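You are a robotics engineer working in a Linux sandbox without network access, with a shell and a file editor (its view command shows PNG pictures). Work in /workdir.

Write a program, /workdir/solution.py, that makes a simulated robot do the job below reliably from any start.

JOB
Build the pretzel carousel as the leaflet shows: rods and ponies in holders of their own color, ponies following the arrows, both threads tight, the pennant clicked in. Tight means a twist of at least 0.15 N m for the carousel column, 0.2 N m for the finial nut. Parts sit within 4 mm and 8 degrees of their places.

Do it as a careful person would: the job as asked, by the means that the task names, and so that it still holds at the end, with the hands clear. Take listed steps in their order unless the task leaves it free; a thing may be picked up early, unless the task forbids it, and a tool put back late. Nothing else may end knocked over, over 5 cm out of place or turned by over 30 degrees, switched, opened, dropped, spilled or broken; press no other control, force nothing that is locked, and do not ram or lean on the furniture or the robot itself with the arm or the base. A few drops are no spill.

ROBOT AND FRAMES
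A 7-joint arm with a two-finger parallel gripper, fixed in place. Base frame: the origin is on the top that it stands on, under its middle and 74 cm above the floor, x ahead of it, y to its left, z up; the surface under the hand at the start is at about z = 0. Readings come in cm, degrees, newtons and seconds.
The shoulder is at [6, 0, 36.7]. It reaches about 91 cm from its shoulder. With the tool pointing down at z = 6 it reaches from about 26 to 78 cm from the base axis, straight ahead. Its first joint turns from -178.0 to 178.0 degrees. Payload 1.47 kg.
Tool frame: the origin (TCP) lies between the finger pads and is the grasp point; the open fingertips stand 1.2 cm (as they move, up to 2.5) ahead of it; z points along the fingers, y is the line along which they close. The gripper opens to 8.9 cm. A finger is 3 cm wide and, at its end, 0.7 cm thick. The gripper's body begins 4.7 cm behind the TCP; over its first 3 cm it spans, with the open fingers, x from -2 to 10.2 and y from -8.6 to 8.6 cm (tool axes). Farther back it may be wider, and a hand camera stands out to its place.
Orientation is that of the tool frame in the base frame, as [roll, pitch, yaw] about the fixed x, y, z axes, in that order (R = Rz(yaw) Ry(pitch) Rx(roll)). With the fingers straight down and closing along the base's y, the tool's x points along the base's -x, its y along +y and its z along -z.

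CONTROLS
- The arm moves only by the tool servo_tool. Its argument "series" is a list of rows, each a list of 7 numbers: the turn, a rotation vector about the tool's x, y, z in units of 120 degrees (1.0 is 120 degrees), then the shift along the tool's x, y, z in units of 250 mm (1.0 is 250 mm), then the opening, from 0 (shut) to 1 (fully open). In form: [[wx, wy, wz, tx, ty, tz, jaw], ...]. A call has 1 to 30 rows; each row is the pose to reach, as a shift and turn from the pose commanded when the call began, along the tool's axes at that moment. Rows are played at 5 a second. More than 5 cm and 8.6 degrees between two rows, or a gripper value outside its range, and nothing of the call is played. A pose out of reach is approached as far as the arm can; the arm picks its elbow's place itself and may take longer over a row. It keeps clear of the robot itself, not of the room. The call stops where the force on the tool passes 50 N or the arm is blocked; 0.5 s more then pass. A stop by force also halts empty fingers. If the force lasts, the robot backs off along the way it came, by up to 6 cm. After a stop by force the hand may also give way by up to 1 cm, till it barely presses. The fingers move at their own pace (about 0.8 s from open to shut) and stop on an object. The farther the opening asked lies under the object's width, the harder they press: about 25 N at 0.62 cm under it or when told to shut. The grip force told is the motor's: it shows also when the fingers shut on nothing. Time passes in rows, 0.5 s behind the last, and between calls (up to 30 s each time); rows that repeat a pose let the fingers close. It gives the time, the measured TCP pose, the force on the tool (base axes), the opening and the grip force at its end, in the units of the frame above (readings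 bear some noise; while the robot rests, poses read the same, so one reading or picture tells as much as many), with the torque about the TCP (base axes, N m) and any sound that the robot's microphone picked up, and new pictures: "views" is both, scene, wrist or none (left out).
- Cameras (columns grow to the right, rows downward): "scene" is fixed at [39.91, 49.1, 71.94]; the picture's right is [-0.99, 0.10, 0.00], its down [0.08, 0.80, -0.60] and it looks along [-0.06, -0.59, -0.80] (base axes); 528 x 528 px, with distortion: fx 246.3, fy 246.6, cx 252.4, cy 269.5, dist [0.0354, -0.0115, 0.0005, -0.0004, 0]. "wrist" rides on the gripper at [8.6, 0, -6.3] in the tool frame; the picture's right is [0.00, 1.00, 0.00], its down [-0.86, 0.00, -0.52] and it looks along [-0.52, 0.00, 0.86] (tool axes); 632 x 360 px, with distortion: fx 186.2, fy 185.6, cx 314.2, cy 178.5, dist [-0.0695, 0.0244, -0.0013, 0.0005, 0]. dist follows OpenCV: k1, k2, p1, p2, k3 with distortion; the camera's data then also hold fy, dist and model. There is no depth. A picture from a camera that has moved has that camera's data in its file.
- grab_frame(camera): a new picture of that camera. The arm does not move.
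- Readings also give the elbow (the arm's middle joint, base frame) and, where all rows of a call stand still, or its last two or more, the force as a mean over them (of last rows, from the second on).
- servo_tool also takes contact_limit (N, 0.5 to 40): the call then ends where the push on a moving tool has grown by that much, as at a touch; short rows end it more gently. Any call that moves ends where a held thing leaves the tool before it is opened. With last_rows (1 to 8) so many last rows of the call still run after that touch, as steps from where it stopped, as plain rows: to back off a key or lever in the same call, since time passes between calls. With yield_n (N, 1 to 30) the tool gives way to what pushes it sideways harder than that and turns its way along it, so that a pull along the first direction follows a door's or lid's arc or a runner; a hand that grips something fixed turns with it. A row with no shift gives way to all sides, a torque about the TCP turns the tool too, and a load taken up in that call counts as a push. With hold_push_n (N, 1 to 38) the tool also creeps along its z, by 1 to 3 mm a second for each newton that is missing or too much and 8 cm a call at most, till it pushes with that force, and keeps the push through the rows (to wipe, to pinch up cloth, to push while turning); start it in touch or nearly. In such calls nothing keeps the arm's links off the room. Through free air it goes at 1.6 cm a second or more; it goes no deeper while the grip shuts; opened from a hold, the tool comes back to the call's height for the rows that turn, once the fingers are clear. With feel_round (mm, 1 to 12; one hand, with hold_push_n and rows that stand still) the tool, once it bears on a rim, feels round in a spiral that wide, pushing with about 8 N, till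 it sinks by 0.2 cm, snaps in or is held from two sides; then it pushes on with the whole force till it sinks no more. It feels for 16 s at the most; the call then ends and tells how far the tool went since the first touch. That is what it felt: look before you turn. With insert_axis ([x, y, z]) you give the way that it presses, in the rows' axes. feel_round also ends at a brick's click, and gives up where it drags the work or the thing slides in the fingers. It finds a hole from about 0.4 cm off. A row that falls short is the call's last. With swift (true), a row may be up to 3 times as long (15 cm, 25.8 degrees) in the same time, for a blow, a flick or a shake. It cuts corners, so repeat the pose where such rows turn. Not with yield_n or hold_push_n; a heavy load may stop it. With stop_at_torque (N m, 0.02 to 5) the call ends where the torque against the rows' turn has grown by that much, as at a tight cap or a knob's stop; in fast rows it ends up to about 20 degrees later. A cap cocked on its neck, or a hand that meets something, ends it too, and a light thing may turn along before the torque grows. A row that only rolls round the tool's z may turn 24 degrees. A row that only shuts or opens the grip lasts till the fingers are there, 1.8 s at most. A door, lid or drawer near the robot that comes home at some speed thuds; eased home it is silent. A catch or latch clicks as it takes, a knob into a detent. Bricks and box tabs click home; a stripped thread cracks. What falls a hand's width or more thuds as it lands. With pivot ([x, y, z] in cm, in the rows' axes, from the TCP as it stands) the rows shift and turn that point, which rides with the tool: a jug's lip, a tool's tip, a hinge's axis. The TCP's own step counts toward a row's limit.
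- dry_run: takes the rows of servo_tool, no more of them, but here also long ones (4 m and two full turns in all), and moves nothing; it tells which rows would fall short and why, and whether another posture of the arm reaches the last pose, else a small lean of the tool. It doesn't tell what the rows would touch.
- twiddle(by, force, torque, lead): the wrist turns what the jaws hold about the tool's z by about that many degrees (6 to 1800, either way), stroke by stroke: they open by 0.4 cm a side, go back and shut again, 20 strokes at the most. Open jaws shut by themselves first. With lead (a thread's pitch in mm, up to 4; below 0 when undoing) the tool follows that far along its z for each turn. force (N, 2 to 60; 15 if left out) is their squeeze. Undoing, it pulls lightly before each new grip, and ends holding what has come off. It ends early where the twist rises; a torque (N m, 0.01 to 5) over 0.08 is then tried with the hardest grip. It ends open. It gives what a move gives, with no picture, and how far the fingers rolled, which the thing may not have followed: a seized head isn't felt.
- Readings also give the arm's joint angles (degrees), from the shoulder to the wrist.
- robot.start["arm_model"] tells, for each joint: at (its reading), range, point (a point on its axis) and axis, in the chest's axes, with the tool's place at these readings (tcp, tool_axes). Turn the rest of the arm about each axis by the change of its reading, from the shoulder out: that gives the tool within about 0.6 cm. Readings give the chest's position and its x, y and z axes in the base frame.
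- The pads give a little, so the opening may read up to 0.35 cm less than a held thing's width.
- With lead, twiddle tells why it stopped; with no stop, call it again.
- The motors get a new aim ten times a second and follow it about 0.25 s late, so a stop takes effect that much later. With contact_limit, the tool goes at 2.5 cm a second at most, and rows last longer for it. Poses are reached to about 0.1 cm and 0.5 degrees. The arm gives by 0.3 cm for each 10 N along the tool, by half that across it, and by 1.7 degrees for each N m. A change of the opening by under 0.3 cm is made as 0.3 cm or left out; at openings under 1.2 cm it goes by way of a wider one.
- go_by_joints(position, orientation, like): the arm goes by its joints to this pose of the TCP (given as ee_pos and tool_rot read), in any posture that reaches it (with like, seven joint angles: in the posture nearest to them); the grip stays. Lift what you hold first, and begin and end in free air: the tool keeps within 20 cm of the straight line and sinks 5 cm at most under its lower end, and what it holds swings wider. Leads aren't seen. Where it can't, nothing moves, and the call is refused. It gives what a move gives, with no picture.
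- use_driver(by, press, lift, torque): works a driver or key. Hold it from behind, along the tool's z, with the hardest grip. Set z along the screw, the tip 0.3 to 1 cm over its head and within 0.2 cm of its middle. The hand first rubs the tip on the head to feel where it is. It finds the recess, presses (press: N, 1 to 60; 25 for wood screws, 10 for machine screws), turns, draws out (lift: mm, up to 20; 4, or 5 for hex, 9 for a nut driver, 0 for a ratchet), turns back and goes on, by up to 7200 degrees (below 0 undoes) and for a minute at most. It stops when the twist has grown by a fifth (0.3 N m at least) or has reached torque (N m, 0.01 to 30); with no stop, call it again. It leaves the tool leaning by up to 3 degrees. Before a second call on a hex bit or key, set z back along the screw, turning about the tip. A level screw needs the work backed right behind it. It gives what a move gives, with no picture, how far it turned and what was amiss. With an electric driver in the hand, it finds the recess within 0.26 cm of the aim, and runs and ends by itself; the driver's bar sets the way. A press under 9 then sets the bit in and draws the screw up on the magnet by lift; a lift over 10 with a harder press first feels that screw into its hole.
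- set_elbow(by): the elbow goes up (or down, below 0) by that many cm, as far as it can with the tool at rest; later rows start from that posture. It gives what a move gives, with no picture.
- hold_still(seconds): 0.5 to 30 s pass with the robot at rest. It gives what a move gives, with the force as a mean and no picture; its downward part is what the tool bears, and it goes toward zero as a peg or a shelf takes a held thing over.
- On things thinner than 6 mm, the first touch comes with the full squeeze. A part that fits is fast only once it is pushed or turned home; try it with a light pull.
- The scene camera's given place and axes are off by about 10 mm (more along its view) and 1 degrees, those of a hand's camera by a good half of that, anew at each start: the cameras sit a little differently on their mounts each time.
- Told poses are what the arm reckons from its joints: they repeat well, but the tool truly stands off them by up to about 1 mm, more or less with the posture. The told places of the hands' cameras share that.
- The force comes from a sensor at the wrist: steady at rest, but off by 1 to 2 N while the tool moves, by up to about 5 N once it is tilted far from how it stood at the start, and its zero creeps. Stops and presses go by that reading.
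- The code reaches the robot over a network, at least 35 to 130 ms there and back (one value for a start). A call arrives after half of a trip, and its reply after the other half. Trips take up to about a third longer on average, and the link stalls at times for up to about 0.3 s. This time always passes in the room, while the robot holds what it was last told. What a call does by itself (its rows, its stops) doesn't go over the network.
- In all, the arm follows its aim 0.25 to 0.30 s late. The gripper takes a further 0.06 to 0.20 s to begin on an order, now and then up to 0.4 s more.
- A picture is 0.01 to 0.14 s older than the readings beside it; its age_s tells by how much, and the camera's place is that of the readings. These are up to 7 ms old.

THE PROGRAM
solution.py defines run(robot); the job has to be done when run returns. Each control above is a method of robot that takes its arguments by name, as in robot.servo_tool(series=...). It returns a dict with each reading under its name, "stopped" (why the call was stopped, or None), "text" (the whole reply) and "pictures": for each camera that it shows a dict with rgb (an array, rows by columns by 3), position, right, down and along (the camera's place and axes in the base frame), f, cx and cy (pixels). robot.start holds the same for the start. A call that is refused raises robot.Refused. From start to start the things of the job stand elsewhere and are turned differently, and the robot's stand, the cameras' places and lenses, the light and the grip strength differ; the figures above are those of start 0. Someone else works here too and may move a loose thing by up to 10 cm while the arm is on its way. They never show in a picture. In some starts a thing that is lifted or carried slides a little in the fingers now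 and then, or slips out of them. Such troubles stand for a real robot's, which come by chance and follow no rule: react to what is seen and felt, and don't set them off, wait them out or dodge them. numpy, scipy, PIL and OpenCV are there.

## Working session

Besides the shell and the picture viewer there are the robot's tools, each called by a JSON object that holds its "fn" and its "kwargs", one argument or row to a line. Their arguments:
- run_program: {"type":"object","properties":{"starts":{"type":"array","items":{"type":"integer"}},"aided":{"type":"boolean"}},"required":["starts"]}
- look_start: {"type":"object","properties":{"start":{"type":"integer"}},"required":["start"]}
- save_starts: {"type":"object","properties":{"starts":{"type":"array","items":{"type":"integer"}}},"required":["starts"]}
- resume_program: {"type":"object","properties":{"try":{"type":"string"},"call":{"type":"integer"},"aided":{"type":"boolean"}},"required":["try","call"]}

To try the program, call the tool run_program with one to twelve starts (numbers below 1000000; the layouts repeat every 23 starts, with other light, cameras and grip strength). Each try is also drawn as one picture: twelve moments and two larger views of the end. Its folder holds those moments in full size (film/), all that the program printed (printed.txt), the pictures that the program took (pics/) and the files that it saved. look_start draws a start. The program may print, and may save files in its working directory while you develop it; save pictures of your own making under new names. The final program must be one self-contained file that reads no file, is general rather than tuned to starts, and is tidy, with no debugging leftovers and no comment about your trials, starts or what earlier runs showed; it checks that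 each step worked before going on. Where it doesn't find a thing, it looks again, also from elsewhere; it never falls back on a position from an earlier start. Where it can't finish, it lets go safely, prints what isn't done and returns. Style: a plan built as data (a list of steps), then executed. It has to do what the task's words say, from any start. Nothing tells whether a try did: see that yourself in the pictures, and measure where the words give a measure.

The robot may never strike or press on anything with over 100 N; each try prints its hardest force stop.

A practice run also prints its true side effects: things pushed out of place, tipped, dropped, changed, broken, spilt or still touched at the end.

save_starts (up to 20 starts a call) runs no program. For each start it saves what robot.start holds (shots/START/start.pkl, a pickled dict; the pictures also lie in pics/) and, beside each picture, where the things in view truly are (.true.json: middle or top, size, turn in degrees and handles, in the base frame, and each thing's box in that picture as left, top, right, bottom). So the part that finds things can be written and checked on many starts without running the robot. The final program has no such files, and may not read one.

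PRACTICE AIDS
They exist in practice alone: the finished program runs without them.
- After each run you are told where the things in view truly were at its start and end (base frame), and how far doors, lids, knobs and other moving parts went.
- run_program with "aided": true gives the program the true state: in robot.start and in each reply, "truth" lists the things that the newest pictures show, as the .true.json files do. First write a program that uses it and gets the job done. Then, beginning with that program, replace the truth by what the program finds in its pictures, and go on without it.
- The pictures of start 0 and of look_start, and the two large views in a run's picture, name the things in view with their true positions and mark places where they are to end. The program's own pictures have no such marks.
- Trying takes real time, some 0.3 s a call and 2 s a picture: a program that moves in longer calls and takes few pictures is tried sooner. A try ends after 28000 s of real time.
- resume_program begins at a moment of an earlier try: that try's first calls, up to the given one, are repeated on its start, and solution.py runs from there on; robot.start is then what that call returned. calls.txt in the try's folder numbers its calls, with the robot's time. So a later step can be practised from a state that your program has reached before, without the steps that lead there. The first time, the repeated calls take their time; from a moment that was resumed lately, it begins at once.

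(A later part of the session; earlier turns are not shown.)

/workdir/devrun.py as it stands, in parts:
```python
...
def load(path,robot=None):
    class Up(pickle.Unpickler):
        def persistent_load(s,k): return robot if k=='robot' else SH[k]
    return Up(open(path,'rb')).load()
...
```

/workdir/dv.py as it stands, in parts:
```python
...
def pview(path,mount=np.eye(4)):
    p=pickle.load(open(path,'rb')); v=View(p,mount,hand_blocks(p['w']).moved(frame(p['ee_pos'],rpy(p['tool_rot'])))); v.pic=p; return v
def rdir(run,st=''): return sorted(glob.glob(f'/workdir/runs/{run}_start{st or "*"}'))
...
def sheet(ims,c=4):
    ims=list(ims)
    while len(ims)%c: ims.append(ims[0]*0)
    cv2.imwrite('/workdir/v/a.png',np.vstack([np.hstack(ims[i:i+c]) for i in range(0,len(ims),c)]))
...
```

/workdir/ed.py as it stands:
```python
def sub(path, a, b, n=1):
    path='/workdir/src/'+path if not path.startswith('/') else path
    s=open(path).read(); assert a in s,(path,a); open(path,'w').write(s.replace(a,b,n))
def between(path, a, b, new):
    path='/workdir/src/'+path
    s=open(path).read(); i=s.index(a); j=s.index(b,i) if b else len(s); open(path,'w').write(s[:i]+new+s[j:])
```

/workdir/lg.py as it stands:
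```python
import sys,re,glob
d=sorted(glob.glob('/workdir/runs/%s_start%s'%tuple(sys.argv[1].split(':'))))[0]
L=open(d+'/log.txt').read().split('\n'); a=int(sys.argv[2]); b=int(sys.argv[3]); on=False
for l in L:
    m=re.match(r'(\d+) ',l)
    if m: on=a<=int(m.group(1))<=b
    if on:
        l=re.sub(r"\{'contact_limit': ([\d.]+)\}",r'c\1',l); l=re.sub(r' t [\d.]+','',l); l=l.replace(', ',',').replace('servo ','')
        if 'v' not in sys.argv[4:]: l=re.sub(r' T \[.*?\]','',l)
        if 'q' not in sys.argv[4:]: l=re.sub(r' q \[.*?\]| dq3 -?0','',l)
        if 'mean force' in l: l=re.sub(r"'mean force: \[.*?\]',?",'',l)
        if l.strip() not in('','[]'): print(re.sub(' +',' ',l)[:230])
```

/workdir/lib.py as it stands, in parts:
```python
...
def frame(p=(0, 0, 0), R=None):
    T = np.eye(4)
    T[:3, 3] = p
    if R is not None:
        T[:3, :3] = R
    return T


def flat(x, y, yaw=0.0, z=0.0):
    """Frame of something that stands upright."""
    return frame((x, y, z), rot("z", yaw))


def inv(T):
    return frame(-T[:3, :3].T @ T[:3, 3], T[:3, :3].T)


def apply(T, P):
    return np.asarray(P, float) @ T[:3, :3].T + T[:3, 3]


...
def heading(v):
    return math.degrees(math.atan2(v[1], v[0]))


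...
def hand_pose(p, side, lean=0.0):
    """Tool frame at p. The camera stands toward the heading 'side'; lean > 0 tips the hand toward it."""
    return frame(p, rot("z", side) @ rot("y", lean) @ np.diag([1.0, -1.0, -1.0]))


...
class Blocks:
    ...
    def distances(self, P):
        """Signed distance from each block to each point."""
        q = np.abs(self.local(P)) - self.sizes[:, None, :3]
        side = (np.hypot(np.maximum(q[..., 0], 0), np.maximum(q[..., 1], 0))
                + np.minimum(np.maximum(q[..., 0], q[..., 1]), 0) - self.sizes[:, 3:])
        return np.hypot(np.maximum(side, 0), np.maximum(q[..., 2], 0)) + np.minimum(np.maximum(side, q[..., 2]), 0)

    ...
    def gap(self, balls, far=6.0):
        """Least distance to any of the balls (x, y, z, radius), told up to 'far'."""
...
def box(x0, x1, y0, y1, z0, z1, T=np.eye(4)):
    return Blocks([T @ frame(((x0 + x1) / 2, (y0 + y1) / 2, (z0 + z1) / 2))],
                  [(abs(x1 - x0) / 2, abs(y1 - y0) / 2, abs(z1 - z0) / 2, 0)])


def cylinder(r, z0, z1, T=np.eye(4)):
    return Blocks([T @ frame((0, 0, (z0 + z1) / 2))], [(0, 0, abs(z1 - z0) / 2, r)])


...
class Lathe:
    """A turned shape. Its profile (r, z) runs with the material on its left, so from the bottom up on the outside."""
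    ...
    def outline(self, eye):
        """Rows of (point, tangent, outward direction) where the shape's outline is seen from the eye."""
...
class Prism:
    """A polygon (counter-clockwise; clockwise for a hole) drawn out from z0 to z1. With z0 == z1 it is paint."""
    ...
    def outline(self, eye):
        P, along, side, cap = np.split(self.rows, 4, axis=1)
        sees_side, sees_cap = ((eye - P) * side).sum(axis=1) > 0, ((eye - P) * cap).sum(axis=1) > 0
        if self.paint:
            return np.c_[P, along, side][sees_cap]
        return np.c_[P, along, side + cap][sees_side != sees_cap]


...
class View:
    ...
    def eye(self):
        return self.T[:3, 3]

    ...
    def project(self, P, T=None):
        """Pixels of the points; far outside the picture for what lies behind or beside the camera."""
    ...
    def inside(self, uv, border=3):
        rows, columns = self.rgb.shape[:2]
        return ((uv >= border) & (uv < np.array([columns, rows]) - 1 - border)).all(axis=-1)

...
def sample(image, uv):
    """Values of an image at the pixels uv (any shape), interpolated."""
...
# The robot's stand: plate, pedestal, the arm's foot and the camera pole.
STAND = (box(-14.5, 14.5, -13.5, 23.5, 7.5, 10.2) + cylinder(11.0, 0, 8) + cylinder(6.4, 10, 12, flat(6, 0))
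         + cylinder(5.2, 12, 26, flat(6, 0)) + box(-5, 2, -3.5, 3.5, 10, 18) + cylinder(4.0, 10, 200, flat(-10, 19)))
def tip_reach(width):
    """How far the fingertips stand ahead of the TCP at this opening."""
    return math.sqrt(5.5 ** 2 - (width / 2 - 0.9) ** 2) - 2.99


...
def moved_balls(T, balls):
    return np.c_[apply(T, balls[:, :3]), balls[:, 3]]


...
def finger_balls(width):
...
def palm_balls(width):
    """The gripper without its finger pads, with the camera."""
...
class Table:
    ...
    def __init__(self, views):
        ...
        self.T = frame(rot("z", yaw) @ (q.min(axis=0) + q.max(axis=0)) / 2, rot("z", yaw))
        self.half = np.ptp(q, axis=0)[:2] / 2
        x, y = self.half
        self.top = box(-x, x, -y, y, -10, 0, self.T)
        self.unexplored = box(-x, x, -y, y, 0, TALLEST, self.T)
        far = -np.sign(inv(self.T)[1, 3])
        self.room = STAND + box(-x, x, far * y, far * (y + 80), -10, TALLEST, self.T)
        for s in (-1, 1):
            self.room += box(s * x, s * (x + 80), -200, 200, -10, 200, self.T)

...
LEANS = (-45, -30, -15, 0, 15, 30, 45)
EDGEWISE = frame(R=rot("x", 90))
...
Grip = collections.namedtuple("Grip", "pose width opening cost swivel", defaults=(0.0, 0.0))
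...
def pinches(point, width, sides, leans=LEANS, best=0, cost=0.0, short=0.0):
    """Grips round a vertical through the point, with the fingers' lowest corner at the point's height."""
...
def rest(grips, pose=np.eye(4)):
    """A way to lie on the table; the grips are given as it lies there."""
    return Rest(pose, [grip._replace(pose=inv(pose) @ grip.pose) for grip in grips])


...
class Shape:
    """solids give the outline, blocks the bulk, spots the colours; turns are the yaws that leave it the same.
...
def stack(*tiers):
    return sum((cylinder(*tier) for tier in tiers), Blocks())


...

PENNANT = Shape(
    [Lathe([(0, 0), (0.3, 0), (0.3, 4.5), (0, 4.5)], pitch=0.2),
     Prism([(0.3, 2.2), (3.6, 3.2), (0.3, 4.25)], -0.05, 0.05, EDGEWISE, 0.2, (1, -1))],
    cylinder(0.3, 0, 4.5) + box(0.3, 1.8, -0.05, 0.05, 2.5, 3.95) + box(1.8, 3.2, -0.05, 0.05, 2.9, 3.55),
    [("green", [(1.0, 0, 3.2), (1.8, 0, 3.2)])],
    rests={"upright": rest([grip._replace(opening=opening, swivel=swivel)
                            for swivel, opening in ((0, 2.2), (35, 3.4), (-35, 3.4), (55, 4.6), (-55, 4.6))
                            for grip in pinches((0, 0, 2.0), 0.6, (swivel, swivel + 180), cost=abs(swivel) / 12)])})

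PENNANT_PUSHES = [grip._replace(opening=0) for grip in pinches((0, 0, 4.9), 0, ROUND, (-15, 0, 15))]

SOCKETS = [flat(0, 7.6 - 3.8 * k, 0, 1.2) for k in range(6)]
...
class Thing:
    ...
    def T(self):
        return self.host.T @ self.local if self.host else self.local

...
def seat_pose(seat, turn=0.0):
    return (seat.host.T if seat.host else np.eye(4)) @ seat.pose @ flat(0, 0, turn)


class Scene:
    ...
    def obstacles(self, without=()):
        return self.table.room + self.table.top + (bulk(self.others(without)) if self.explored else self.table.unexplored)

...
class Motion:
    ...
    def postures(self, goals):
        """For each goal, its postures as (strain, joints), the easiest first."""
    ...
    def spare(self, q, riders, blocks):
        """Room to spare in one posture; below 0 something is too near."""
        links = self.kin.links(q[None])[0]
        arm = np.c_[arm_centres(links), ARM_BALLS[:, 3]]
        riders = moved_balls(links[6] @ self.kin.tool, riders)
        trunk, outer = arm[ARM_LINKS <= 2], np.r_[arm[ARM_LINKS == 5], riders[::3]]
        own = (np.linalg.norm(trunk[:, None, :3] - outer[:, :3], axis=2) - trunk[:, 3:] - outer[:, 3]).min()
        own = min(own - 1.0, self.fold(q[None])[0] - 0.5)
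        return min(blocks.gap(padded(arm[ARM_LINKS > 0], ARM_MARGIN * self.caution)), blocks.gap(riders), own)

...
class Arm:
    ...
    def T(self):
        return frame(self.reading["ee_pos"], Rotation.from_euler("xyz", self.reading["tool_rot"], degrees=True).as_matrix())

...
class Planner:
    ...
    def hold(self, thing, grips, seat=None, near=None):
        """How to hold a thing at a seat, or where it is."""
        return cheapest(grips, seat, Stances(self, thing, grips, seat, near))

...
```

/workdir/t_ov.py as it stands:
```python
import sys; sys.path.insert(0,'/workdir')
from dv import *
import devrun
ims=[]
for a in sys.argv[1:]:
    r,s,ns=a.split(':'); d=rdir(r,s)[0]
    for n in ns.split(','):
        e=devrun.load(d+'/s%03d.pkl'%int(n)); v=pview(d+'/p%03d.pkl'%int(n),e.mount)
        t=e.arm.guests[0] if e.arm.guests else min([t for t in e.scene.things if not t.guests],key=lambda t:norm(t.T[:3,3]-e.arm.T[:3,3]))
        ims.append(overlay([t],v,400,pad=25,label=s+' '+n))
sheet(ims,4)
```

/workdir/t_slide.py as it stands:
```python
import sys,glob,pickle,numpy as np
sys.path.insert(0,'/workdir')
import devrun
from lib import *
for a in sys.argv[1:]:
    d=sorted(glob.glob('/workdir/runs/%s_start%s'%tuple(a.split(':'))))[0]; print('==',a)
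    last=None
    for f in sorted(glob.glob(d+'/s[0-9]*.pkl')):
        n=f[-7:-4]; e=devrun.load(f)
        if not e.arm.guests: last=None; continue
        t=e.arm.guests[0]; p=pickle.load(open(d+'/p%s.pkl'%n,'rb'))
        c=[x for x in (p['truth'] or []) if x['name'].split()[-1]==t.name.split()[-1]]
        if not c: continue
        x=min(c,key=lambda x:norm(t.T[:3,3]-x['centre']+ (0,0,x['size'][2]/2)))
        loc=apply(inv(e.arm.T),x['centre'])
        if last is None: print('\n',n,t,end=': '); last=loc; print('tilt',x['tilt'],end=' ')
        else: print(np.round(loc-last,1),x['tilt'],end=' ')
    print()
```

```bash
cd /workdir; python t_slide.py 032:3 | head -5;  python t_slide.py 032:15 | grep -A1 -B1 -E '^ 1(0|1)' ; grep -n "yellow pony doesn" -B42 runs/032_start15/log.txt | head -3 | cut -c1-60; python lg.py 032:15 400 440 | cut -c1-190
```

```text
== 032:3

 015 column: tilt 93 [-0.  -0.1 -0. ] 0 [-0.1 -0.   0. ] 0 [-0.7 -0.  -0. ] 0 [-0.7 -0.1 -0. ] 0 [-0.7 -0.  -0.1] 0 [-0.6  0.  -0.1] 0 [-0.6 -0.1 -0.1] 0 [-0.7 -0.1 -0.1] 0 [-0.7 -0.  -0.2] 0 [-0.7 -0.  -0.1] 0 [-0.6 -0.1 -0.1] 0 [-0.6 -0.1 -0. ] 0 
 099 blue pony: tilt 2 [ 0.1 -0.1  0. ] 2 [ 0.1  0.  -0. ] 2 
 105 yellow pony: tilt 0 [ 0.1 -0.  -0.1] 1 [-0.  0. -0.] 1 
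 110 yellow pony: tilt 1 [-0.  0. -0.] 1 [ 0.  0. -0.] 1 [ 0.   0.  -0.7] 9 [ 0.   0.1 -0.7] 9 
 122 blue pony: tilt 2 [-0.1 -0.  -0. ] 2 [-0.1  0.  -0. ] 2 
588-407 go_by  dq 5 t 837.0 [13.63, -33.42, 20.22] [-179.9, 
589-408 pic p106
590-   fit yellow pony HELD n40 m0.62 [-0.04 -0.05  0.04] [ 
400 pic p104
 fit yellow pony n44 m0.80 [-0.02 0.05 -0.01] [-0. 0. -0.1] | err [-0.1 0.08] z0 1.0/1.0 tilt 0 dyaw -0.3
401 c7.0 n2 d1.90 dq3 -1 [13.73,-22.92,7.02] [-179.9,15.1,-35.4] F [0.1,-0.3,0.1] w 6.44
402 c4.0 n6 d1.60 dq3 -1 [13.71,-22.94,5.45] [-179.9,15.1,-35.4] F [0.2,-0.3,-0.2] w 6.44
403 n1 d0.00 [13.71,-22.94,5.47] [-179.9,15.1,-35.4] F [0.3,-0.4,0.4] w 5.32
404 pic p105
 fit yellow pony HELD n41 m0.63 [-0.07 -0.07 -0.05] [ 0. -0. -0.] | err [-0.04 0.05] z0 1.0/1.0 tilt 0 dyaw -0.4
405 n3 d1.60 dq3 1 [13.69,-22.93,7.04] [-179.9,15.1,-35.4] F [0.2,-0.3,-0.3] w 5.28
406 n13 d13.20 dq3 3 [13.76,-22.83,20.23] [-180.0,15.2,-35.4] F [0.3,-0.2,-0.4] w 5.28
407 go_by dq 5 [13.63,-33.42,20.22] [-179.9,15.1,-35.5] F [0.4,-0.2,-0.2] w 5.28
408 pic p106
 fit yellow pony HELD n40 m0.62 [-0.04 -0.05 0.04] [ 0. -0. 0.] | err [-0.09 0.09] z0 15.8/15.7 tilt 1 dyaw -0.5
409 c7.0 n5 d11.27 dq3 2 [13.74,-33.35,8.96] [-179.9,15.1,-35.4] F [0.5,-0.4,-0.2] w 5.28
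410 pic p107
 fit yellow pony HELD n41 m0.61 [-0.06 -0.05 -0.02] [ 0. -0. -0.] | err [-0.01 0.06] z0 4.5/4.5 tilt 1 dyaw -0.4
411 c7.0 n2 d1.90 [13.73,-33.36,7.07] [-179.9,15.1,-35.4] F [0.1,-0.3,-0.2] w 5.28
412 c3.0 n11 d2.26 [13.74,-33.39,5.5] [-179.9,15.1,-35.4] F [0.4,-0.3,0.5] w 5.28
 ['stopped in row 9: TOUCH']
413 n1 d0.00 [13.73,-33.38,5.49] [-179.9,15.1,-35.4] F [0.3,-0.2,0.2] w 6.47
414 n3 d1.57 [13.62,-33.36,7.03] [-179.9,15.1,-35.4] F [0.1,-0.3,-0.3] w 6.47
415 n12 d13.17 [13.68,-33.35,20.22] [-179.9,15.1,-35.4] F [0.4,-0.3,-0.1] w 6.47
416 n1 d0.00 [13.68,-33.36,20.21] [-179.9,15.1,-35.4] F [0.4,-0.3,-0.1] w 6.47
417 go_by dq 0 [13.53,-33.23,20.28] [180.0,15.1,144.6] F [0.0,-0.2,-0.5] w 6.47
418 pic p108
 fit yellow pony n45 m0.87 [-0.01 -0.05 -0.01] [-0. -0. 0.1] | err [-0.01 0.02] z0 1.0/1.0 tilt 0 dyaw -0.2
419 c7.0 n5 d11.30 [13.57,-33.31,8.95] [180.0,15.1,144.7] F [0.1,-0.4,-0.3] w 6.47
420 pic p109
 fit yellow pony n46 m0.80 [ 0.09 -0.01 -0.01] [-0. 0. 0.2] | err [0.08 0.01] z0 1.0/1.0 tilt 0 dyaw -0.1
421 c7.0 n2 d1.90 dq3 2 [13.67,-33.36,7.05] [180.0,15.1,144.7] F [0.1,-0.2,-0.1] w 6.47
422 c4.0 n6 d1.60 [13.63,-33.32,5.45] [179.9,15.1,144.7] F [0.2,-0.2,-0.2] w 6.47
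423 n1 d0.00 [13.63,-33.32,5.46] [179.9,15.1,144.7] F [0.1,-0.3,0.0] w 5.28
424 pic p110
 fit yellow pony HELD n45 m0.62 [-0.01 -0.02 0.03] [-0. 0. 0.] | err [0.08 0.02] z0 1.0/1.0 tilt 1 dyaw -0.3
425 n3 d1.60 [13.67,-33.36,7.01] [180.0,15.1,144.7] F [0.1,-0.1,-0.6] w 5.28
426 n13 d13.20 dq3 -5 [13.57,-33.26,20.25] [180.0,15.0,144.7] F [0.1,-0.3,-0.6] w 5.28
427 go_by dq 0 [40.46,-10.69,20.12] [180.0,14.7,-148.0] F [0.2,-0.5,-0.5] w 5.28
428 go_by dq 1 [33.76,26.08,19.81] [180.0,14.9,-80.5] F [0.3,-0.8,-0.1] w 5.28
429 pic p111
 fit yellow pony HELD n45 m0.58 [ 0.05 -0. -0.02] [0. 0. 0.] | err [-0.01 0.05] z0 15.3/15.3 tilt 1 dyaw 0.5
 fit base n292 m0.76 [-0.03 0.08 -0.05] [ 0. -0. 0.2] | err [-0.09 -0.01] z0 -0.1/0.0 tilt 0 dyaw -0.3
430 c7.0 n5 d9.28 dq3 4 [33.75,26.23,10.53] [180.0,14.9,-80.6] F [0.3,-0.6,-0.2] w 5.28
431 pic p112
 fit yellow pony HELD n46 m0.65 [ 0.02 0. -0. ] [-0. -0. 0.] | err [-0.04 0.1 ] z0 6.1/6.0 tilt 1 dyaw 0.4
 fit base n149 m0.77 [ 0. 0.06 -0.05] [-0. 0. -0.2] | err [-0.09 0.05] z0 -0.0/0.0 tilt 0 dyaw -0.5
432 c7.0 n2 d1.50 dq3 2 [33.74,26.21,9.09] [180.0,14.9,-80.6] F [0.3,-0.2,-0.3] w 5.28
433 c3.0 n12 d2.66 dq3 2 [33.73,26.25,7.95] [180.0,14.9,-80.6] F [0.3,-0.6,0.4] w 5.28
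 ['stopped in row 7: TOUCH']
434 c5.0 n17 d1.55 [33.7,26.25,7.97] [180.0,14.9,-80.5] F [0.3,-0.6,-0.3] w 5.28
 ['stopped in row 4: TOUCH']
435 {'hold_push_n': 5,'feel_round': 4,'insert_axis': [0.26,-0.0,0.97]} n3 d0.00 dq3 2 [33.42,26.66,6.49] [178.2,15.4,-80.7] F [-0.4,0.2,6.4] w 5.14
 ['the tool went since the first touch: [-0.3,0.41,-0.54]']
## step 5: the yellow pony doesn't go in [970s]
436 n4 d2.63 dq3 -4 [33.74,26.19,8.86] [178.4,15.3,-80.6] F [0.7,-0.4,-0.3] w 5.14
437 n10 d10.78 dq3 -5 [33.67,26.12,19.61] [178.4,15.3,-80.6] F [0.4,-0.4,-0.2] w 5.14
438 go_by dq 1 [33.72,26.24,19.82] [180.0,15.4,-80.6] F [0.4,-0.5,-0.1] w 5.14
439 pic p113
 fit yellow pony HELD n44 m0.20 [-0.02 -0.01 0.05] [ 0. -0. -0.] | err [-0.11 0.22] z0 15.4/15.6 tilt 9 dyaw -0.6
 fit base n311 m0.74 [-0.03 -0.09 -0.01] [-0. -0. 0.] | err [-0.11 0.06] z0 -0.0/0.0 tilt 0 dyaw -0.5
440 c7.0 n5 d9.30 dq3 4 [33.74,26.18,10.54] [180.0,15.4,-80.7] F [0.5,-0.3,-0.4] w 5.14
```

```bash
cd /workdir; cat > t_y.py <<'E'
import sys; sys.path.insert(0,'/workdir')
import devrun,glob,time
from lib import *
from t_job import why
job,plan,k=devrun.load('runs/032_start19/job0486.pkl'); p=job.kit.pennant; pl=job.planner
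for sw,op in itertools.product((35,45,55,65,75),(2.2,3.0,3.8,4.6)):
  for sg in (1,-1):
    G=[g._replace(opening=op,swivel=sg*sw) for g in pinches((0,0,2.0),0.6,(sg*sw,sg*sw+180))]
    ok=[]
    for g in G:
        m=pl.hold(p,[g])
        if m: ok.append((round(heading(g.pose[:3,0])),round(np.degrees(np.arcsin(-g.pose[2,0]))),round(m.cost,1)))
    if ok: print(sg*sw,op,ok)
E
python t_y.py; python lg.py 032:0 470 520 | cut -c1-200
```

```text
470 c7.0 n2 d2.50 [29.07,27.92,23.37] [-179.9,0.0,114.4] F [0.2,-0.4,-0.6] w 2.73
471 c3.0 n7 d1.48 [29.02,27.86,22.25] [-179.9,0.0,114.4] F [0.2,-0.4,-2.1] w 2.73
 ['stopped in row 6: TOUCH']
472 twidd {'by': 1800,'torque': 0.25,'lead': 1.35} [29.0,27.87,21.81] [-179.4,0.1,-125.8] F [0.3,-0.4,0.0] w 4.15
 ['fingers rolled: 1140.0','strokes: 7']
473 twidd {'by': 1800,'torque': 0.25,'lead': 1.35} [29.01,27.85,21.45] [179.9,-0.3,-126.1] F [0.5,-0.3,-0.1] w 4.15
 ['fingers rolled: 900.0','strokes: 6']
474 twidd {'by': 1800,'torque': 0.25,'lead': 1.35} [29.0,27.86,21.4] [179.7,0.0,-25.5] F [0.3,-0.4,-0.2] w 4.15
 ['fingers rolled: 132.0','strokes: 3','stopped: the twist at the wrist rose to the torque asked for']
475 n1 d0.00 [29.0,27.86,21.4] [179.7,0.0,-25.5] F [0.3,-0.4,-0.3] w 3.83
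476 n25 d0.00 dq3 -15 [29.01,27.82,21.37] [-180.0,0.3,114.4] F [0.1,-0.4,-0.2] w 3.83
477 n1 d0.00 [29.01,27.82,21.37] [-180.0,0.3,114.4] F [0.7,-0.3,-0.1] w 2.75
478 n3 d0.14 [29.01,27.87,21.36] [-180.0,0.3,111.8] F [-0.1,-1.1,2.6] w 2.81
479 n3 d0.01 [29.01,27.86,21.35] [179.9,0.2,108.6] F [0.2,-0.6,2.6] w 2.81
480 n3 d0.01 [29.01,27.84,21.34] [179.9,0.1,105.6] F [0.2,-0.5,2.8] w 2.81
481 n3 d0.01 [29.02,27.85,21.33] [179.9,0.1,102.7] F [0.0,-0.5,2.8] w 2.75
482 n3 d0.01 [29.03,27.82,21.32] [-180.0,0.4,99.6] F [-0.1,1.0,2.3] w 2.75
483 n3 d0.01 [29.03,27.82,21.31] [-179.9,0.4,96.4] F [-0.2,-0.5,2.7] w 2.73
484 n3 d0.01 [29.01,27.81,21.3] [-179.9,0.4,93.7] F [0.8,-0.2,0.1] w 2.73
485 n3 d0.01 [29.01,27.81,21.3] [-179.9,0.4,90.9] F [0.5,-0.5,0.0] w 2.67
486 n1 d0.00 [29.01,27.81,21.29] [-179.9,0.4,90.4] F [0.2,-0.5,-0.2] w 3.83
487 n5 d0.11 dq3 -2 [29.02,27.81,21.3] [-180.0,0.4,114.2] F [0.3,-0.5,-0.3] w 3.83
488 n3 d1.98 [29.01,27.9,23.36] [-180.0,0.4,114.2] F [0.4,-0.6,-0.3] w 3.83
489 n4 d3.59 dq3 -1 [28.9,27.8,26.99] [-180.0,0.4,114.2] F [0.3,-0.4,-0.2] w 3.83
490 pic p127
 fit finial nut n52 m0.90 [ 0.01 -0.02 -0.04] [ 0.2 -1.2 -0. ] 
## step 7: the finial nut is in place [1340s]
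491 n1 d0.00 [28.91,27.8,26.96] [-180.0,0.4,114.2] F [0.2,-0.3,-0.4] w 2.15
492 go_by dq 1 [35.42,-5.24,22.86] [-172.6,8.5,11.8] F [0.4,-0.4,-0.2] w 2.15
493 go_by dq 1 [14.32,-21.72,19.77] [-180.0,22.1,-91.4] F [0.6,-0.4,0.5] w 2.15
494 pic p128
 fit pennant n81 m0.52 [-0.02 -0.12 -0. ] [0. 0. 1.6] 
495 c7.0 n5 d10.30 dq3 -1 [14.33,-21.9,9.46] [179.9,22.2,-89.6] F [0.3,-0.4,0.5] w 2.15
496 pic p129
 fit pennant n81 m0.48 [-0.07 -0.24 -0.02] [0. 0. 1.1] 
497 c7.0 n2 d1.72 [14.26,-22.15,7.78] [179.9,22.1,-88.6] F [0.4,-0.5,0.5] w 2.15
498 c4.0 n6 d1.80 [14.27,-22.13,5.98] [179.9,22.1,-88.6] F [0.4,-0.4,0.6] w 2.15
499 n1 d0.00 [14.28,-22.14,5.99] [-180.0,22.1,-88.6] F [1.1,-0.3,0.8] w 0.61
500 pic p130
 fit pennant HELD n42 m0.17 [ 0.04 -0. -0.12] [-0. 0. 0.] 
501 n3 d1.80 dq3 -1 [14.24,-22.16,7.78] [179.9,22.1,-88.6] F [0.4,-0.5,0.4] w 0.61
502 n12 d12.01 dq3 -2 [14.4,-21.84,19.82] [179.9,22.1,-88.6] F [0.5,-0.4,0.5] w 0.61
503 go_by dq 1 [35.78,-5.15,25.09] [-178.9,17.8,-9.1] F [0.2,-0.6,-0.1] w 0.61
504 go_by dq 2 [29.03,28.09,30.79] [179.9,14.9,69.3] F [0.0,-0.7,-0.4] w 0.61
505 pic p131
 fit pennant HELD n56 m0.34 [ 0.01 -0. 0.28] [-0. -0. -0.] 
 fit base n236 m0.84 [-0.02 -0.14 -0.01] [-0. 0. 0.] | err [ 0.02 -0.03] z0 -0.0/0.0 tilt 0 dyaw -0.6
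506 c7.0 n2 d1.91 [29.06,27.91,28.85] [-179.7,15.0,69.5] F [0.1,-0.5,-0.6] w 0.61
507 pic p132
 fit pennant HELD n55 m0.38 [ 0.04 -0.01 0.26] [0. 0. 0.] 
 fit base n237 m0.82 [-0. -0. -0.] [-0. 0. -0.] | err [ 0.02 -0.03] z0 -0.0/0.0 tilt 0 dyaw -0.6
508 c7.0 n2 d1.70 [29.07,27.82,27.19] [-179.7,15.0,69.4] F [0.1,-0.5,-0.5] w 0.61
509 c3.0 n11 d2.34 [29.14,27.96,26.38] [-179.7,15.0,69.4] F [-0.1,-0.7,-0.2] w 0.61
 ['stopped in row 5: TOUCH']
510 c5.0 n17 d1.55 [29.14,27.92,26.38] [-179.7,15.0,69.4] F [-0.1,-0.5,-0.2] w 0.61
 ['stopped in row 5: TOUCH']
511 {'hold_push_n': 5,'feel_round': 4,'insert_axis': [0.26,0.01,0.97]} n3 d0.00 [29.24,28.23,25.43] [-179.6,14.7,69.5] F [0.0,0.0,0.5] w 0.61
 ['the tool went since the first touch: [0.07,0.29,-0.96]','stopped in row 3: it sank and bears again,or is held from two sides']
512 n2 d0.10 [29.26,28.25,25.42] [-179.6,14.7,69.5] F [-0.2,-0.4,1.9] w 0.61
513 n2 d0.10 [29.26,28.3,25.43] [-179.6,14.7,69.5] F [-0.4,-0.8,4.0] w 0.61
514 n2 d0.10 [29.28,28.34,25.42] [-179.6,14.7,69.5] F [-1.3,-1.8,6.5] w 0.61
515 n2 d0.10 [29.28,28.33,25.41] [-179.6,14.7,69.5] F [-1.9,-1.4,8.3] w 0.61
516 n2 d0.10 [29.23,28.33,25.29] [-179.6,14.8,69.5] F [-2.5,-3.0,9.4] w 0.61
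 ['heard: snap']
517 n1 d0.00 [29.21,28.3,25.28] [-179.6,14.7,69.5] F [0.1,-0.2,-0.7] w 2.2
518 n3 d2.27 [29.02,27.93,27.13] [-179.6,14.7,69.5] F [0.0,-0.3,-0.8] w 2.2
519 n5 d3.61 [29.03,28.11,30.77] [-179.6,14.6,69.5] F [0.2,-0.5,-0.6] w 2.2
520 pic p133
 fit pennant n81 m0.48 [ 0.05 0.17 -0.06] [-2.7 1.7 3.1] 
## step 8: the pennant is in place [1399s]
## end real 1399s cpu 83s mem 211
```

```bash
cd /workdir; python t_ov.py 032:0:128,129,130,132 032:12:133,134,136,137; cp v/a.png v/b.png; cat > t_y.py <<'E'
import sys; sys.path.insert(0,'/workdir')
import devrun,glob,time
from dv import *
job,plan,k=devrun.load('runs/032_start19/job0486.pkl'); p=job.kit.pennant; pl=job.planner
B=job.scene.obstacles([p])
for sw in (55,-55):
 for g in pinches((0,0,2.0),0.6,(sw,sw+180),(-30,-15,15,30)):
    tool=p.T@g.pose; f=moved_balls(tool,finger_balls(3.0)); d=B.distances(f[:,:3])-f[:,3]; i=np.unravel_index(d.argmin(),d.shape)
    pb=moved_balls(tool,palm_balls(3.0)); e=B.distances(pb[:,:3])-pb[:,3]; j=np.unravel_index(e.argmin(),e.shape)
    print(sw,round(heading(tool[:3,0])),round(np.degrees(np.arcsin(-tool[2,0]))),'fing',i[0],d.min().round(2),f[i[1]].round(1),'palm',j[0],e.min().round(2),pb[j[1]].round(1),len(job.motion.postures([tool])[0]))
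ims=[]
for f in sorted(glob.glob('runs/032_start19/p0*.pkl'))[:13]:
    v=pview(f,job.eyes.mount); uv=v.project(p.T[:3,3])
    if v.inside(uv,30):
        im=v.rgb.astype(np.uint8)[:,:,::-1].copy()
        C=[(14.5,y,z) for y in np.arange(-13.5,23.6,.5) for z in (7.5,10.2)]+[(x,23.5,z) for x in np.arange(-14.5,14.6,.5) for z in (7.5,10.2)]
        M=np.array([[4,0,200-4*uv[0]],[0,4,200-4*uv[1]]]); im=cv2.warpAffine(im,M,(400,400),flags=cv2.INTER_CUBIC)
        for q in v.project(np.array(C)): cv2.circle(im,tuple(np.int32(M@[*q,1])),1,(0,0,255),-1)
        ims.append(im)
sheet(ims[:4],4); cv2.imwrite('v/a.png',np.vstack([cv2.imread('v/b.png'),cv2.imread('v/a.png')]))
E
python t_y.py
```

```text
55 -41 -26 fing 0 -0.23 [14.8 19.4  7.3  0.6] palm 0 -2.07 [12.5 19.1  9.   0.8] 4
55 -40 -11 fing 0 0.01 [14.3 19.8  6.9  0.6] palm 0 -1.97 [12.9 18.8  9.   0.8] 3
55 -36 19 fing 0 0.12 [15.1 19.2  7.2  0.6] palm 0 -1.09 [14.1 15.1 10.   0.8] 7
55 -35 34 fing 0 0.52 [15.5 18.8  7.3  0.6] palm 0 -0.21 [15.1 14.3  9.5  0.8] 7
55 145 -34 fing 0 0.52 [15.5 18.8  7.3  0.6] palm 0 -0.21 [15.1 14.3  9.5  0.8] 3
55 144 -19 fing 0 0.12 [15.1 19.2  7.2  0.6] palm 0 -1.09 [14.1 15.1 10.   0.8] 4
55 140 11 fing 0 0.01 [14.3 19.8  6.9  0.6] palm 0 -1.97 [12.9 18.8  9.   0.8] 6
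55 139 26 fing 0 -0.23 [14.8 19.4  7.3  0.6] palm 0 -2.07 [12.5 19.1  9.   0.8] 7
-55 -145 -26 fing 0 0.57 [15.6 23.5  7.3  0.6] palm 0 0.63 [15.9 23.8  8.3  0.8] 5
-55 -147 -11 fing 0 0.27 [15.3 23.3  7.7  0.6] palm 0 -0.03 [15.2 23.9  8.8  0.8] 5
-55 -150 19 fing 0 -0.36 [14.5 22.9  7.3  0.6] palm 0 -2.06 [ 7.  14.7 10.6  2.5] 1
-55 -152 34 fing 0 -0.17 [14.1 22.6  7.1  0.6] palm 0 -2.58 [ 6.  14.4  7.6  2.5] 1
-55 28 -34 fing 0 -0.17 [14.1 22.6  7.1  0.6] palm 0 -1.75 [13.4 21.9  8.5  0.7] 1
-55 30 -19 fing 0 -0.36 [14.5 22.9  7.3  0.6] palm 0 -1.21 [13.9 23.1  8.4  0.8] 1
-55 33 11 fing 0 0.27 [15.3 23.3  7.7  0.6] palm 27 -0.54 [26.5 26.7 12.2  2.5] 7
-55 35 26 fing 0 0.57 [15.6 23.5  7.3  0.6] palm 94 -0.01 [27.5 27.7  9.3  2.5] 8
```

View /workdir/v/a.png

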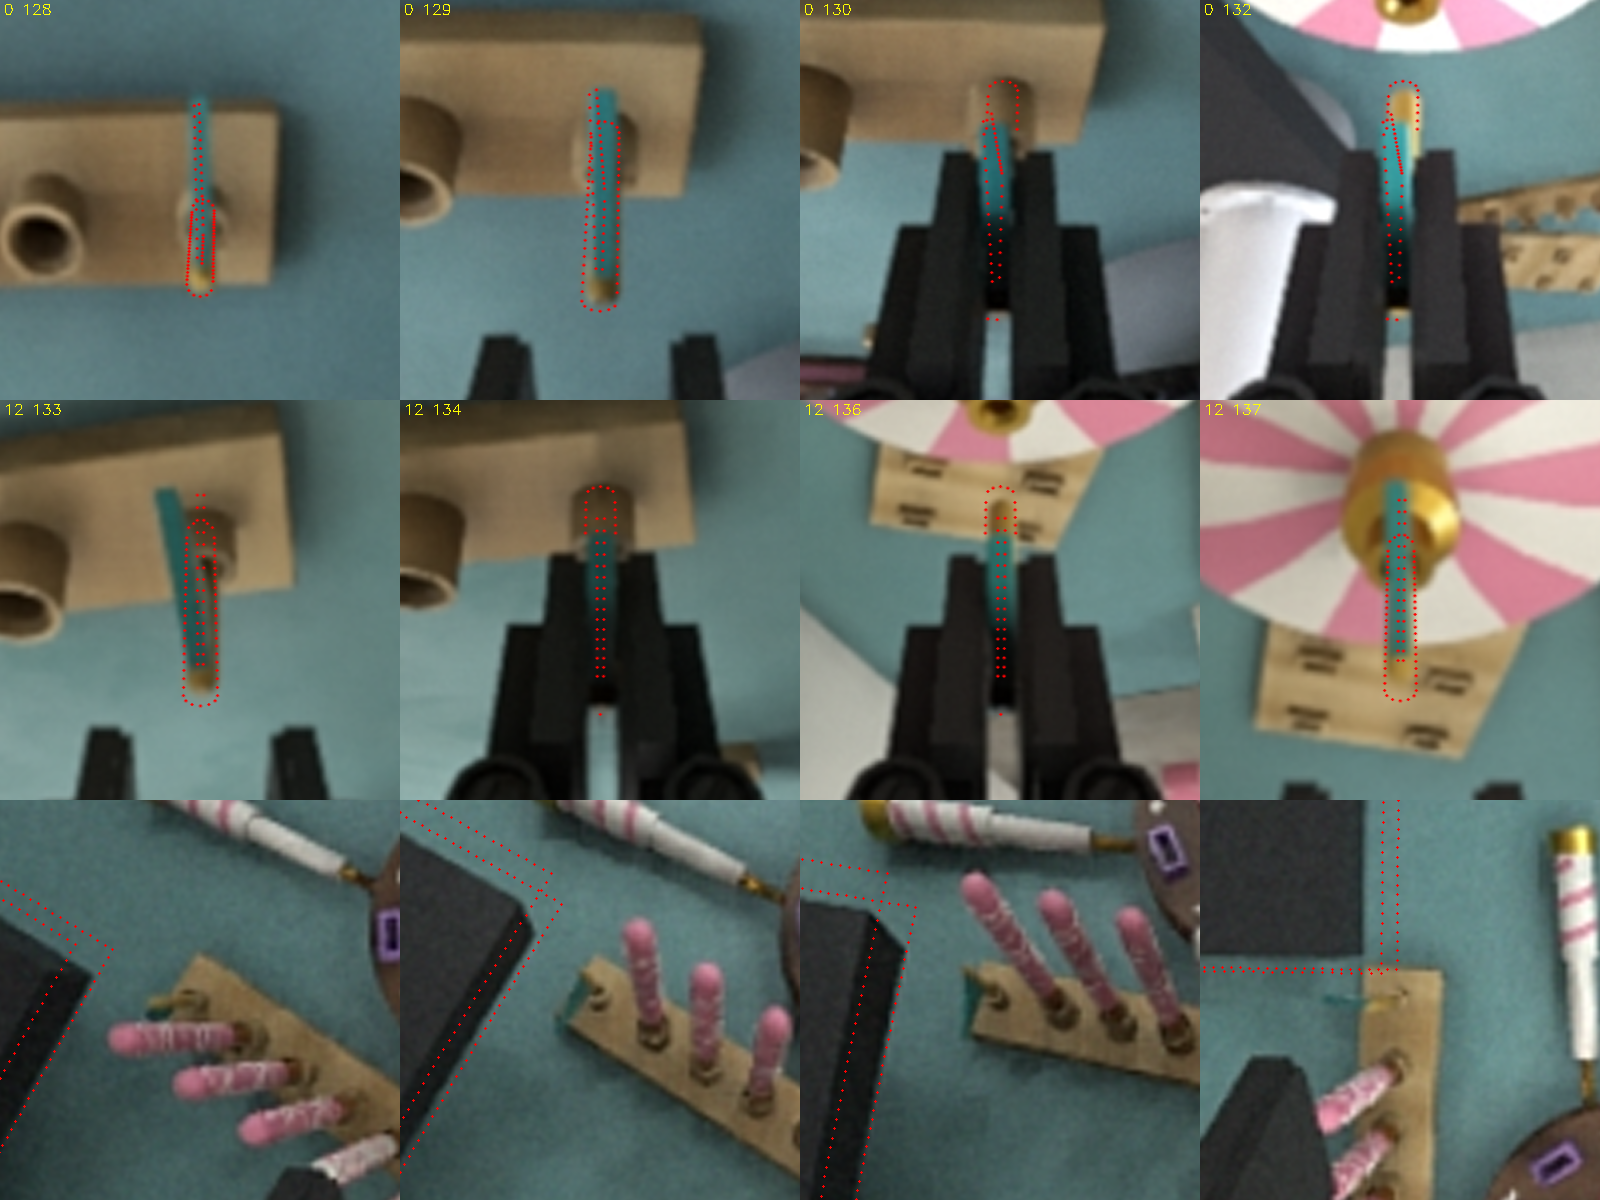

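```bash
cd /workdir; cat > t_y.py <<'E'
import sys; sys.path.insert(0,'/workdir')
import devrun,glob,time
from dv import *
ims=[];ims2=[]
for d in rdir('032'):
    job,plan,k=devrun.load(sorted(glob.glob(d+'/job*.pkl'))[0]); p=job.kit.pennant
    V=[pview(f,job.eyes.mount) for f in sorted(glob.glob(d+'/p0*.pkl'))[:13]]
    T=job.kit.rack.T@flat(0,11.8,180,1.2)
    K=50; xs=np.arange(-2,5,1/K); zs=np.arange(6,-1,-1/K); P=np.stack(np.broadcast_arrays(xs[None],0,zs[:,None]),-1)
    v=V[-1]; im=np.uint8(np.clip(sample(np.float32(v.rgb),v.project(apply(T,P)))*1.3,0,255))[:,:,::-1].copy()
    for x in range(-2,5): cv2.line(im,((x+2)*K,0),((x+2)*K,8),(0,0,255),1)
    for z in range(0,7): cv2.line(im,(0,(6-z)*K),(8,(6-z)*K),(0,0,255),1)
    W=inv(T)@p.T; px=lambda Q:np.int32([((x+2)*K,(6-z)*K) for x,_,z in apply(W,[(a,0,b) for a,b in Q])])
    cv2.polylines(im,[px([(0.3,2.2),(3.6,3.2),(0.3,4.25)]),px([(-.3,0),(.3,0),(.3,4.5),(-.3,4.5)])],True,(0,0,255),1)
    cv2.putText(im,d[-2:]+' '+str(apply(inv(T),v.eye).round(0)),(10,14),0,.45,(0,255,255)); ims.append(im)
    # plate
    def score(b):
        s=Shape([Prism([(-14,b[1]),(b[0],b[1]),(b[0],b[2]),(-14,b[2])],b[3],b[4],pitch=1,faces=(1,-1))],box(-14,b[0],b[1],b[2],b[3],b[4]),[]) if 0 else None
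        so=Prism([(-14,b[1]),(b[0],b[1]),(b[0],b[2]),(-14,b[2])],b[3],b[4],pitch=1,faces=(1,-1)); tot=0
        for v,g in zip(V,G):
            r=so.outline(v.eye); r=r[r[:,0]>-5]; uv=v.project(r[:,:3]); uv=uv[v.inside(uv)]
            tot+=np.minimum(sample(g,uv),60).sum() if len(uv) else 0
        return tot
    G=[cv2.GaussianBlur(np.hypot(*[cv2.Sobel(v.smooth.mean(2),cv2.CV_32F,*a) for a in((1,0),(0,1))]),(0,0),1) for v in V]
    b=np.array([14,-12.5,22,8,10.])
    for it in range(3):
        for i in range(5): b[i]+=max(np.arange(-1.5,1.6,.1),key=lambda e:score(b+e*np.eye(5)[i]))
    print(d[-2:],b)
sheet(ims,4)
E
python t_y.py
```

```text
t0 [ 13.9 -13.1  22.    6.9  10. ]
12 [ 14.8 -13.3  21.8   7.8  10. ]
15 [ 14.1 -13.1  21.8   7.1  10. ]
16 [ 14.  -13.3  21.7   7.2   9.9]
17 [ 14.7 -13.2  21.9   7.9  10. ]
19 [ 13.9 -13.1  21.7   6.9   9.9]
22 [ 15.4 -13.2  21.8   7.9   9.9]
t3 [ 14.  -13.4  21.7   7.    9.9]
```

View /workdir/v/a.png

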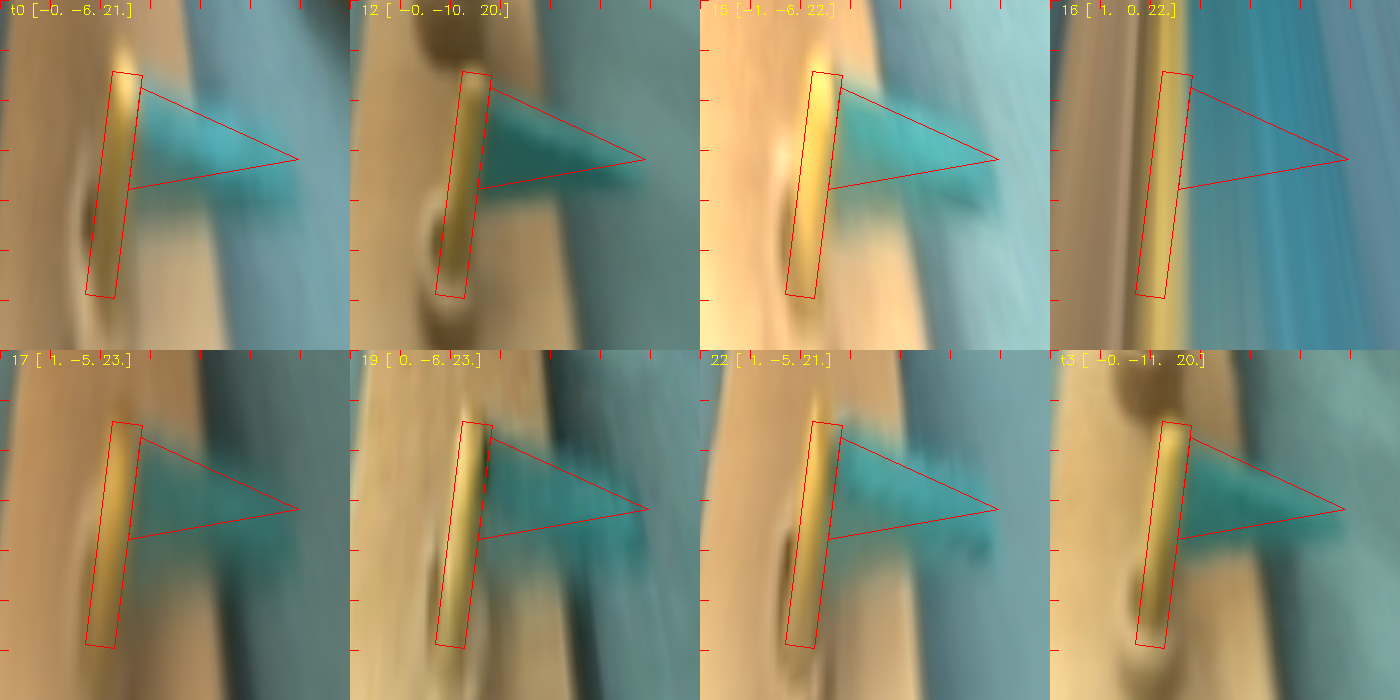

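```bash
cd /workdir; python - <<'E'
from ed import *
sub('d_body.py','box(-14.5, 14.5, -13.5, 23.5, 7.5, 10.2)','box(-14.2, 14.2, -13.4, 22.0, 7.0, 10.1)')
sub('e_table.py','self.room += box(s * x, s * (x + 80), -200, 200, -10, 200, self.T)','self.room += box(s * (x - 2), s * (x + 80), -200, 200, -10, 200, self.T)')
sub('i_motion.py','ARM_MARGIN * self.caution)','ARM_MARGIN * max(self.caution, 0.8))')
between('f_shapes.py','PENNANT = Shape(','PENNANT_PUSHES','''PENNANT = Shape(
    [Lathe([(0, 0), (0.27, 0), (0.27, 4.45), (0, 4.45)], pitch=0.2),
     Prism([(0.27, 2.15), (3.5, 3.0), (0.27, 4.2)], -0.17, 0.17, EDGEWISE, 0.2, (1, -1))],
    cylinder(0.27, 0, 4.45) + box(0.3, 1.7, -0.15, 0.15, 2.45, 3.8) + box(1.7, 3.1, -0.15, 0.15, 2.8, 3.3),
    [("green", [(0.8, 0, 2.7), (0.8, 0, 3.6), (1.6, 0, 3.1), (2.4, 0, 3.05)])],
    rests={"upright": rest([grip._replace(opening=opening, swivel=swivel)
                            for size, opening in ((0, 2.2), (35, 2.4), (35, 3.4), (55, 3.0), (55, 3.8), (55, 4.6))
                            for swivel in {size, -size}
                            for grip in pinches((0, 0, 2.0), 0.6, (swivel, swivel + 180), LEANS + (-38, 38), cost=size / 12)])})

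''')
E
sh mk.sh; python t_job.py runs/032_start19/job0486.pkl | cut -c1-1800; cat > t_y.py <<'E'
import sys; sys.path.insert(0,'/workdir')
import devrun,glob,time
from lib import *
job,plan,k=devrun.load('runs/032_start16/job0272.pkl'); pl=job.planner; s=plan[k]; t=s.thing
for lean in (0,4,8,12,15):
  for x in (0,0.5,0.9):
   for z in (1.9,2.2):
    g=Grip(hand_pose((0,0,z),270,lean)@frame((x,0,-tip_reach(5.3))),5.3,6.5)
    T=seat_pose(s.seat,0); tool=T@g.pose; B=job.scene.obstacles([t])
    m=pl.hold(t,[g],s.seat)
    print(lean,x,z,'palm %.2f'%B.gap(moved_balls(tool,np.r_[palm_balls(6.5),palm_balls(5.3)])),'fing %.2f'%B.gap(moved_balls(tool,finger_balls(6.5))),m and round(m.cost,1),end=' | ')
  print()
E
python t_y.py
```

```text
pennant [16.81601302 21.93921365  1.26999988] [32.25236587 36.03476968 20.60000018] q [  21.2   -0.9   32.7  127.7    0.5   53.  -114.9]
  pick (0.6, -38){fing: 1} (0.6, -23){fing: 1} (0.6, -8){fing: 1} (0.6, 7){fing: 1} (0.6, 22){fing: 1} (0.6, 37){fing: 1} (0.6, 52){fing: 1} (0.6, -31){fing: 1} (0.6, 45){fing: 1} (0.6, -52){fing: 1} (0.6, -37){ik: 1} (0.6, -22){fing: 1} (0.6, -7){fing: 1} (0.6, 8){fing: 1} (0.6, 23){fing: 1} (0.6, 38){fing: 1} (0.6, -45){ik: 1} (0.6, 31){fing: 1} (0.6, -39){fing: 2, palm: 2} (0.6, -24){fing: 3, palm: 1} (0.6, -9){fing: 4} (0.6, 6){fing: 4} (0.6, 21){fing: 2, ik: 2} (0.6, 36){fing: 2, ik: 2} (0.6, 51){palm: 2, ik: 2} (0.6, -32){fing: 3, palm: 1} (0.6, 44){palm: 1, ik: 2, fing: 1} (0.6, -51){palm: 2, ik: 2} (0.6, -36){fing: 2, ik: 2} (0.6, -21){fing: 2, ik: 2} (0.6, -6){fing: 4} (0.6, 9){fing: 4} (0.6, 24){fing: 3, palm: 1} (0.6, 39){fing: 2, palm: 2} (0.6, -44){palm: 1, ik: 2, fing: 1} (0.6, 32){fing: 3, palm: 1} (0.6, -41){palm: 3, fing: 3} (0.6, -26){ownfinger: 2, fing: 3, path: 1} (0.6, -11){palm: 1, fing: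 5} (0.6, 4){fing: 4, palm: 2} (0.6, 19){fing: 5, palm: 1} (0.6, 34){fing: 7, palm: 5} (0.6, 49){fing: 3, ownfinger: 2, path: 1} (0.6, -34){palm: 5, fing: 7} (0.6, 42){fing: 3, ownfinger: 1, palm: 2} (0.6, -49){fing: 3, ownfinger: 2, path: 1} (0.6, -19){fing: 5, palm: 1} (0.6, -4){fing: 4, palm: 2} (0.6, 11){palm: 1, fing: 5} (0.6, 26){palm: 3, fing: 3} (0.6, 41){palm: 3, fing: 3} (0.6, -42){fing: 3, ownfinger: 1, palm: 2}
  seat (0.6, -45){OK: 2} (0.6, -30){OK: 2} (0.6, -15){OK: 2} (0.6, 0){OK: 2} (0.6, 15){OK: 2} (0.6, 30){OK: 2} (0.6, 45){OK: 2} (0.6, -38){OK: 2} (0.6, 38){OK: 2}
0 0 1.9 palm -0.33 fing 1.98 None | 0 0 2.2 palm -0.03 fing 2.11 None | 0 0.5 1.9 palm -0.33 fing 2.14 None | 0 0.5 2.2 palm -0.03 fing 2.36 None | 0 0.9 1.9 palm -0.33 fing 2.14 None | 0 0.9 2.2 palm -0.03 fing 2.36 None | 
4 0 1.9 palm -0.05 fing 2.05 None | 4 0 2.2 palm 0.25 fing 2.18 None | 4 0.5 1.9 palm -0.02 fing 2.08 None | 4 0.5 2.2 palm 0.27 fing 2.33 None | 4 0.9 1.9 palm 0.12 fing 2.07 None | 4 0.9 2.2 palm 0.38 fing 2.34 None | 
8 0 1.9 palm 0.34 fing 1.98 None | 8 0 2.2 palm 0.62 fing 2.26 None | 8 0.5 1.9 palm 0.54 fing 1.99 None | 8 0.5 2.2 palm 0.78 fing 2.28 None | 8 0.9 1.9 palm 0.77 fing 1.98 None | 8 0.9 2.2 palm 0.98 fing 2.27 None | 
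12 0 1.9 palm 0.94 fing 1.90 None | 12 0 2.2 palm 1.18 fing 2.20 None | 12 0.5 1.9 palm 1.22 fing 1.88 None | 12 0.5 2.2 palm 1.42 fing 2.17 None | 12 0.9 1.9 palm 1.27 fing 1.88 3.5 | 12 0.9 2.2 palm 1.46 fing 2.18 3.5 | 
15 0 1.9 palm 1.35 fing 1.83 3.6 | 15 0 2.2 palm 1.51 fing 2.13 3.5 | 15 0.5 1.9 palm 0.94 fing 1.80 None | 15 0.5 2.2 palm 1.11 fing 2.09 None | 15 0.9 1.9 palm 0.61 fing 1.81 4.6 | 15 0.9 2.2 palm 0.79 fing 2.11 4.4 | 
```

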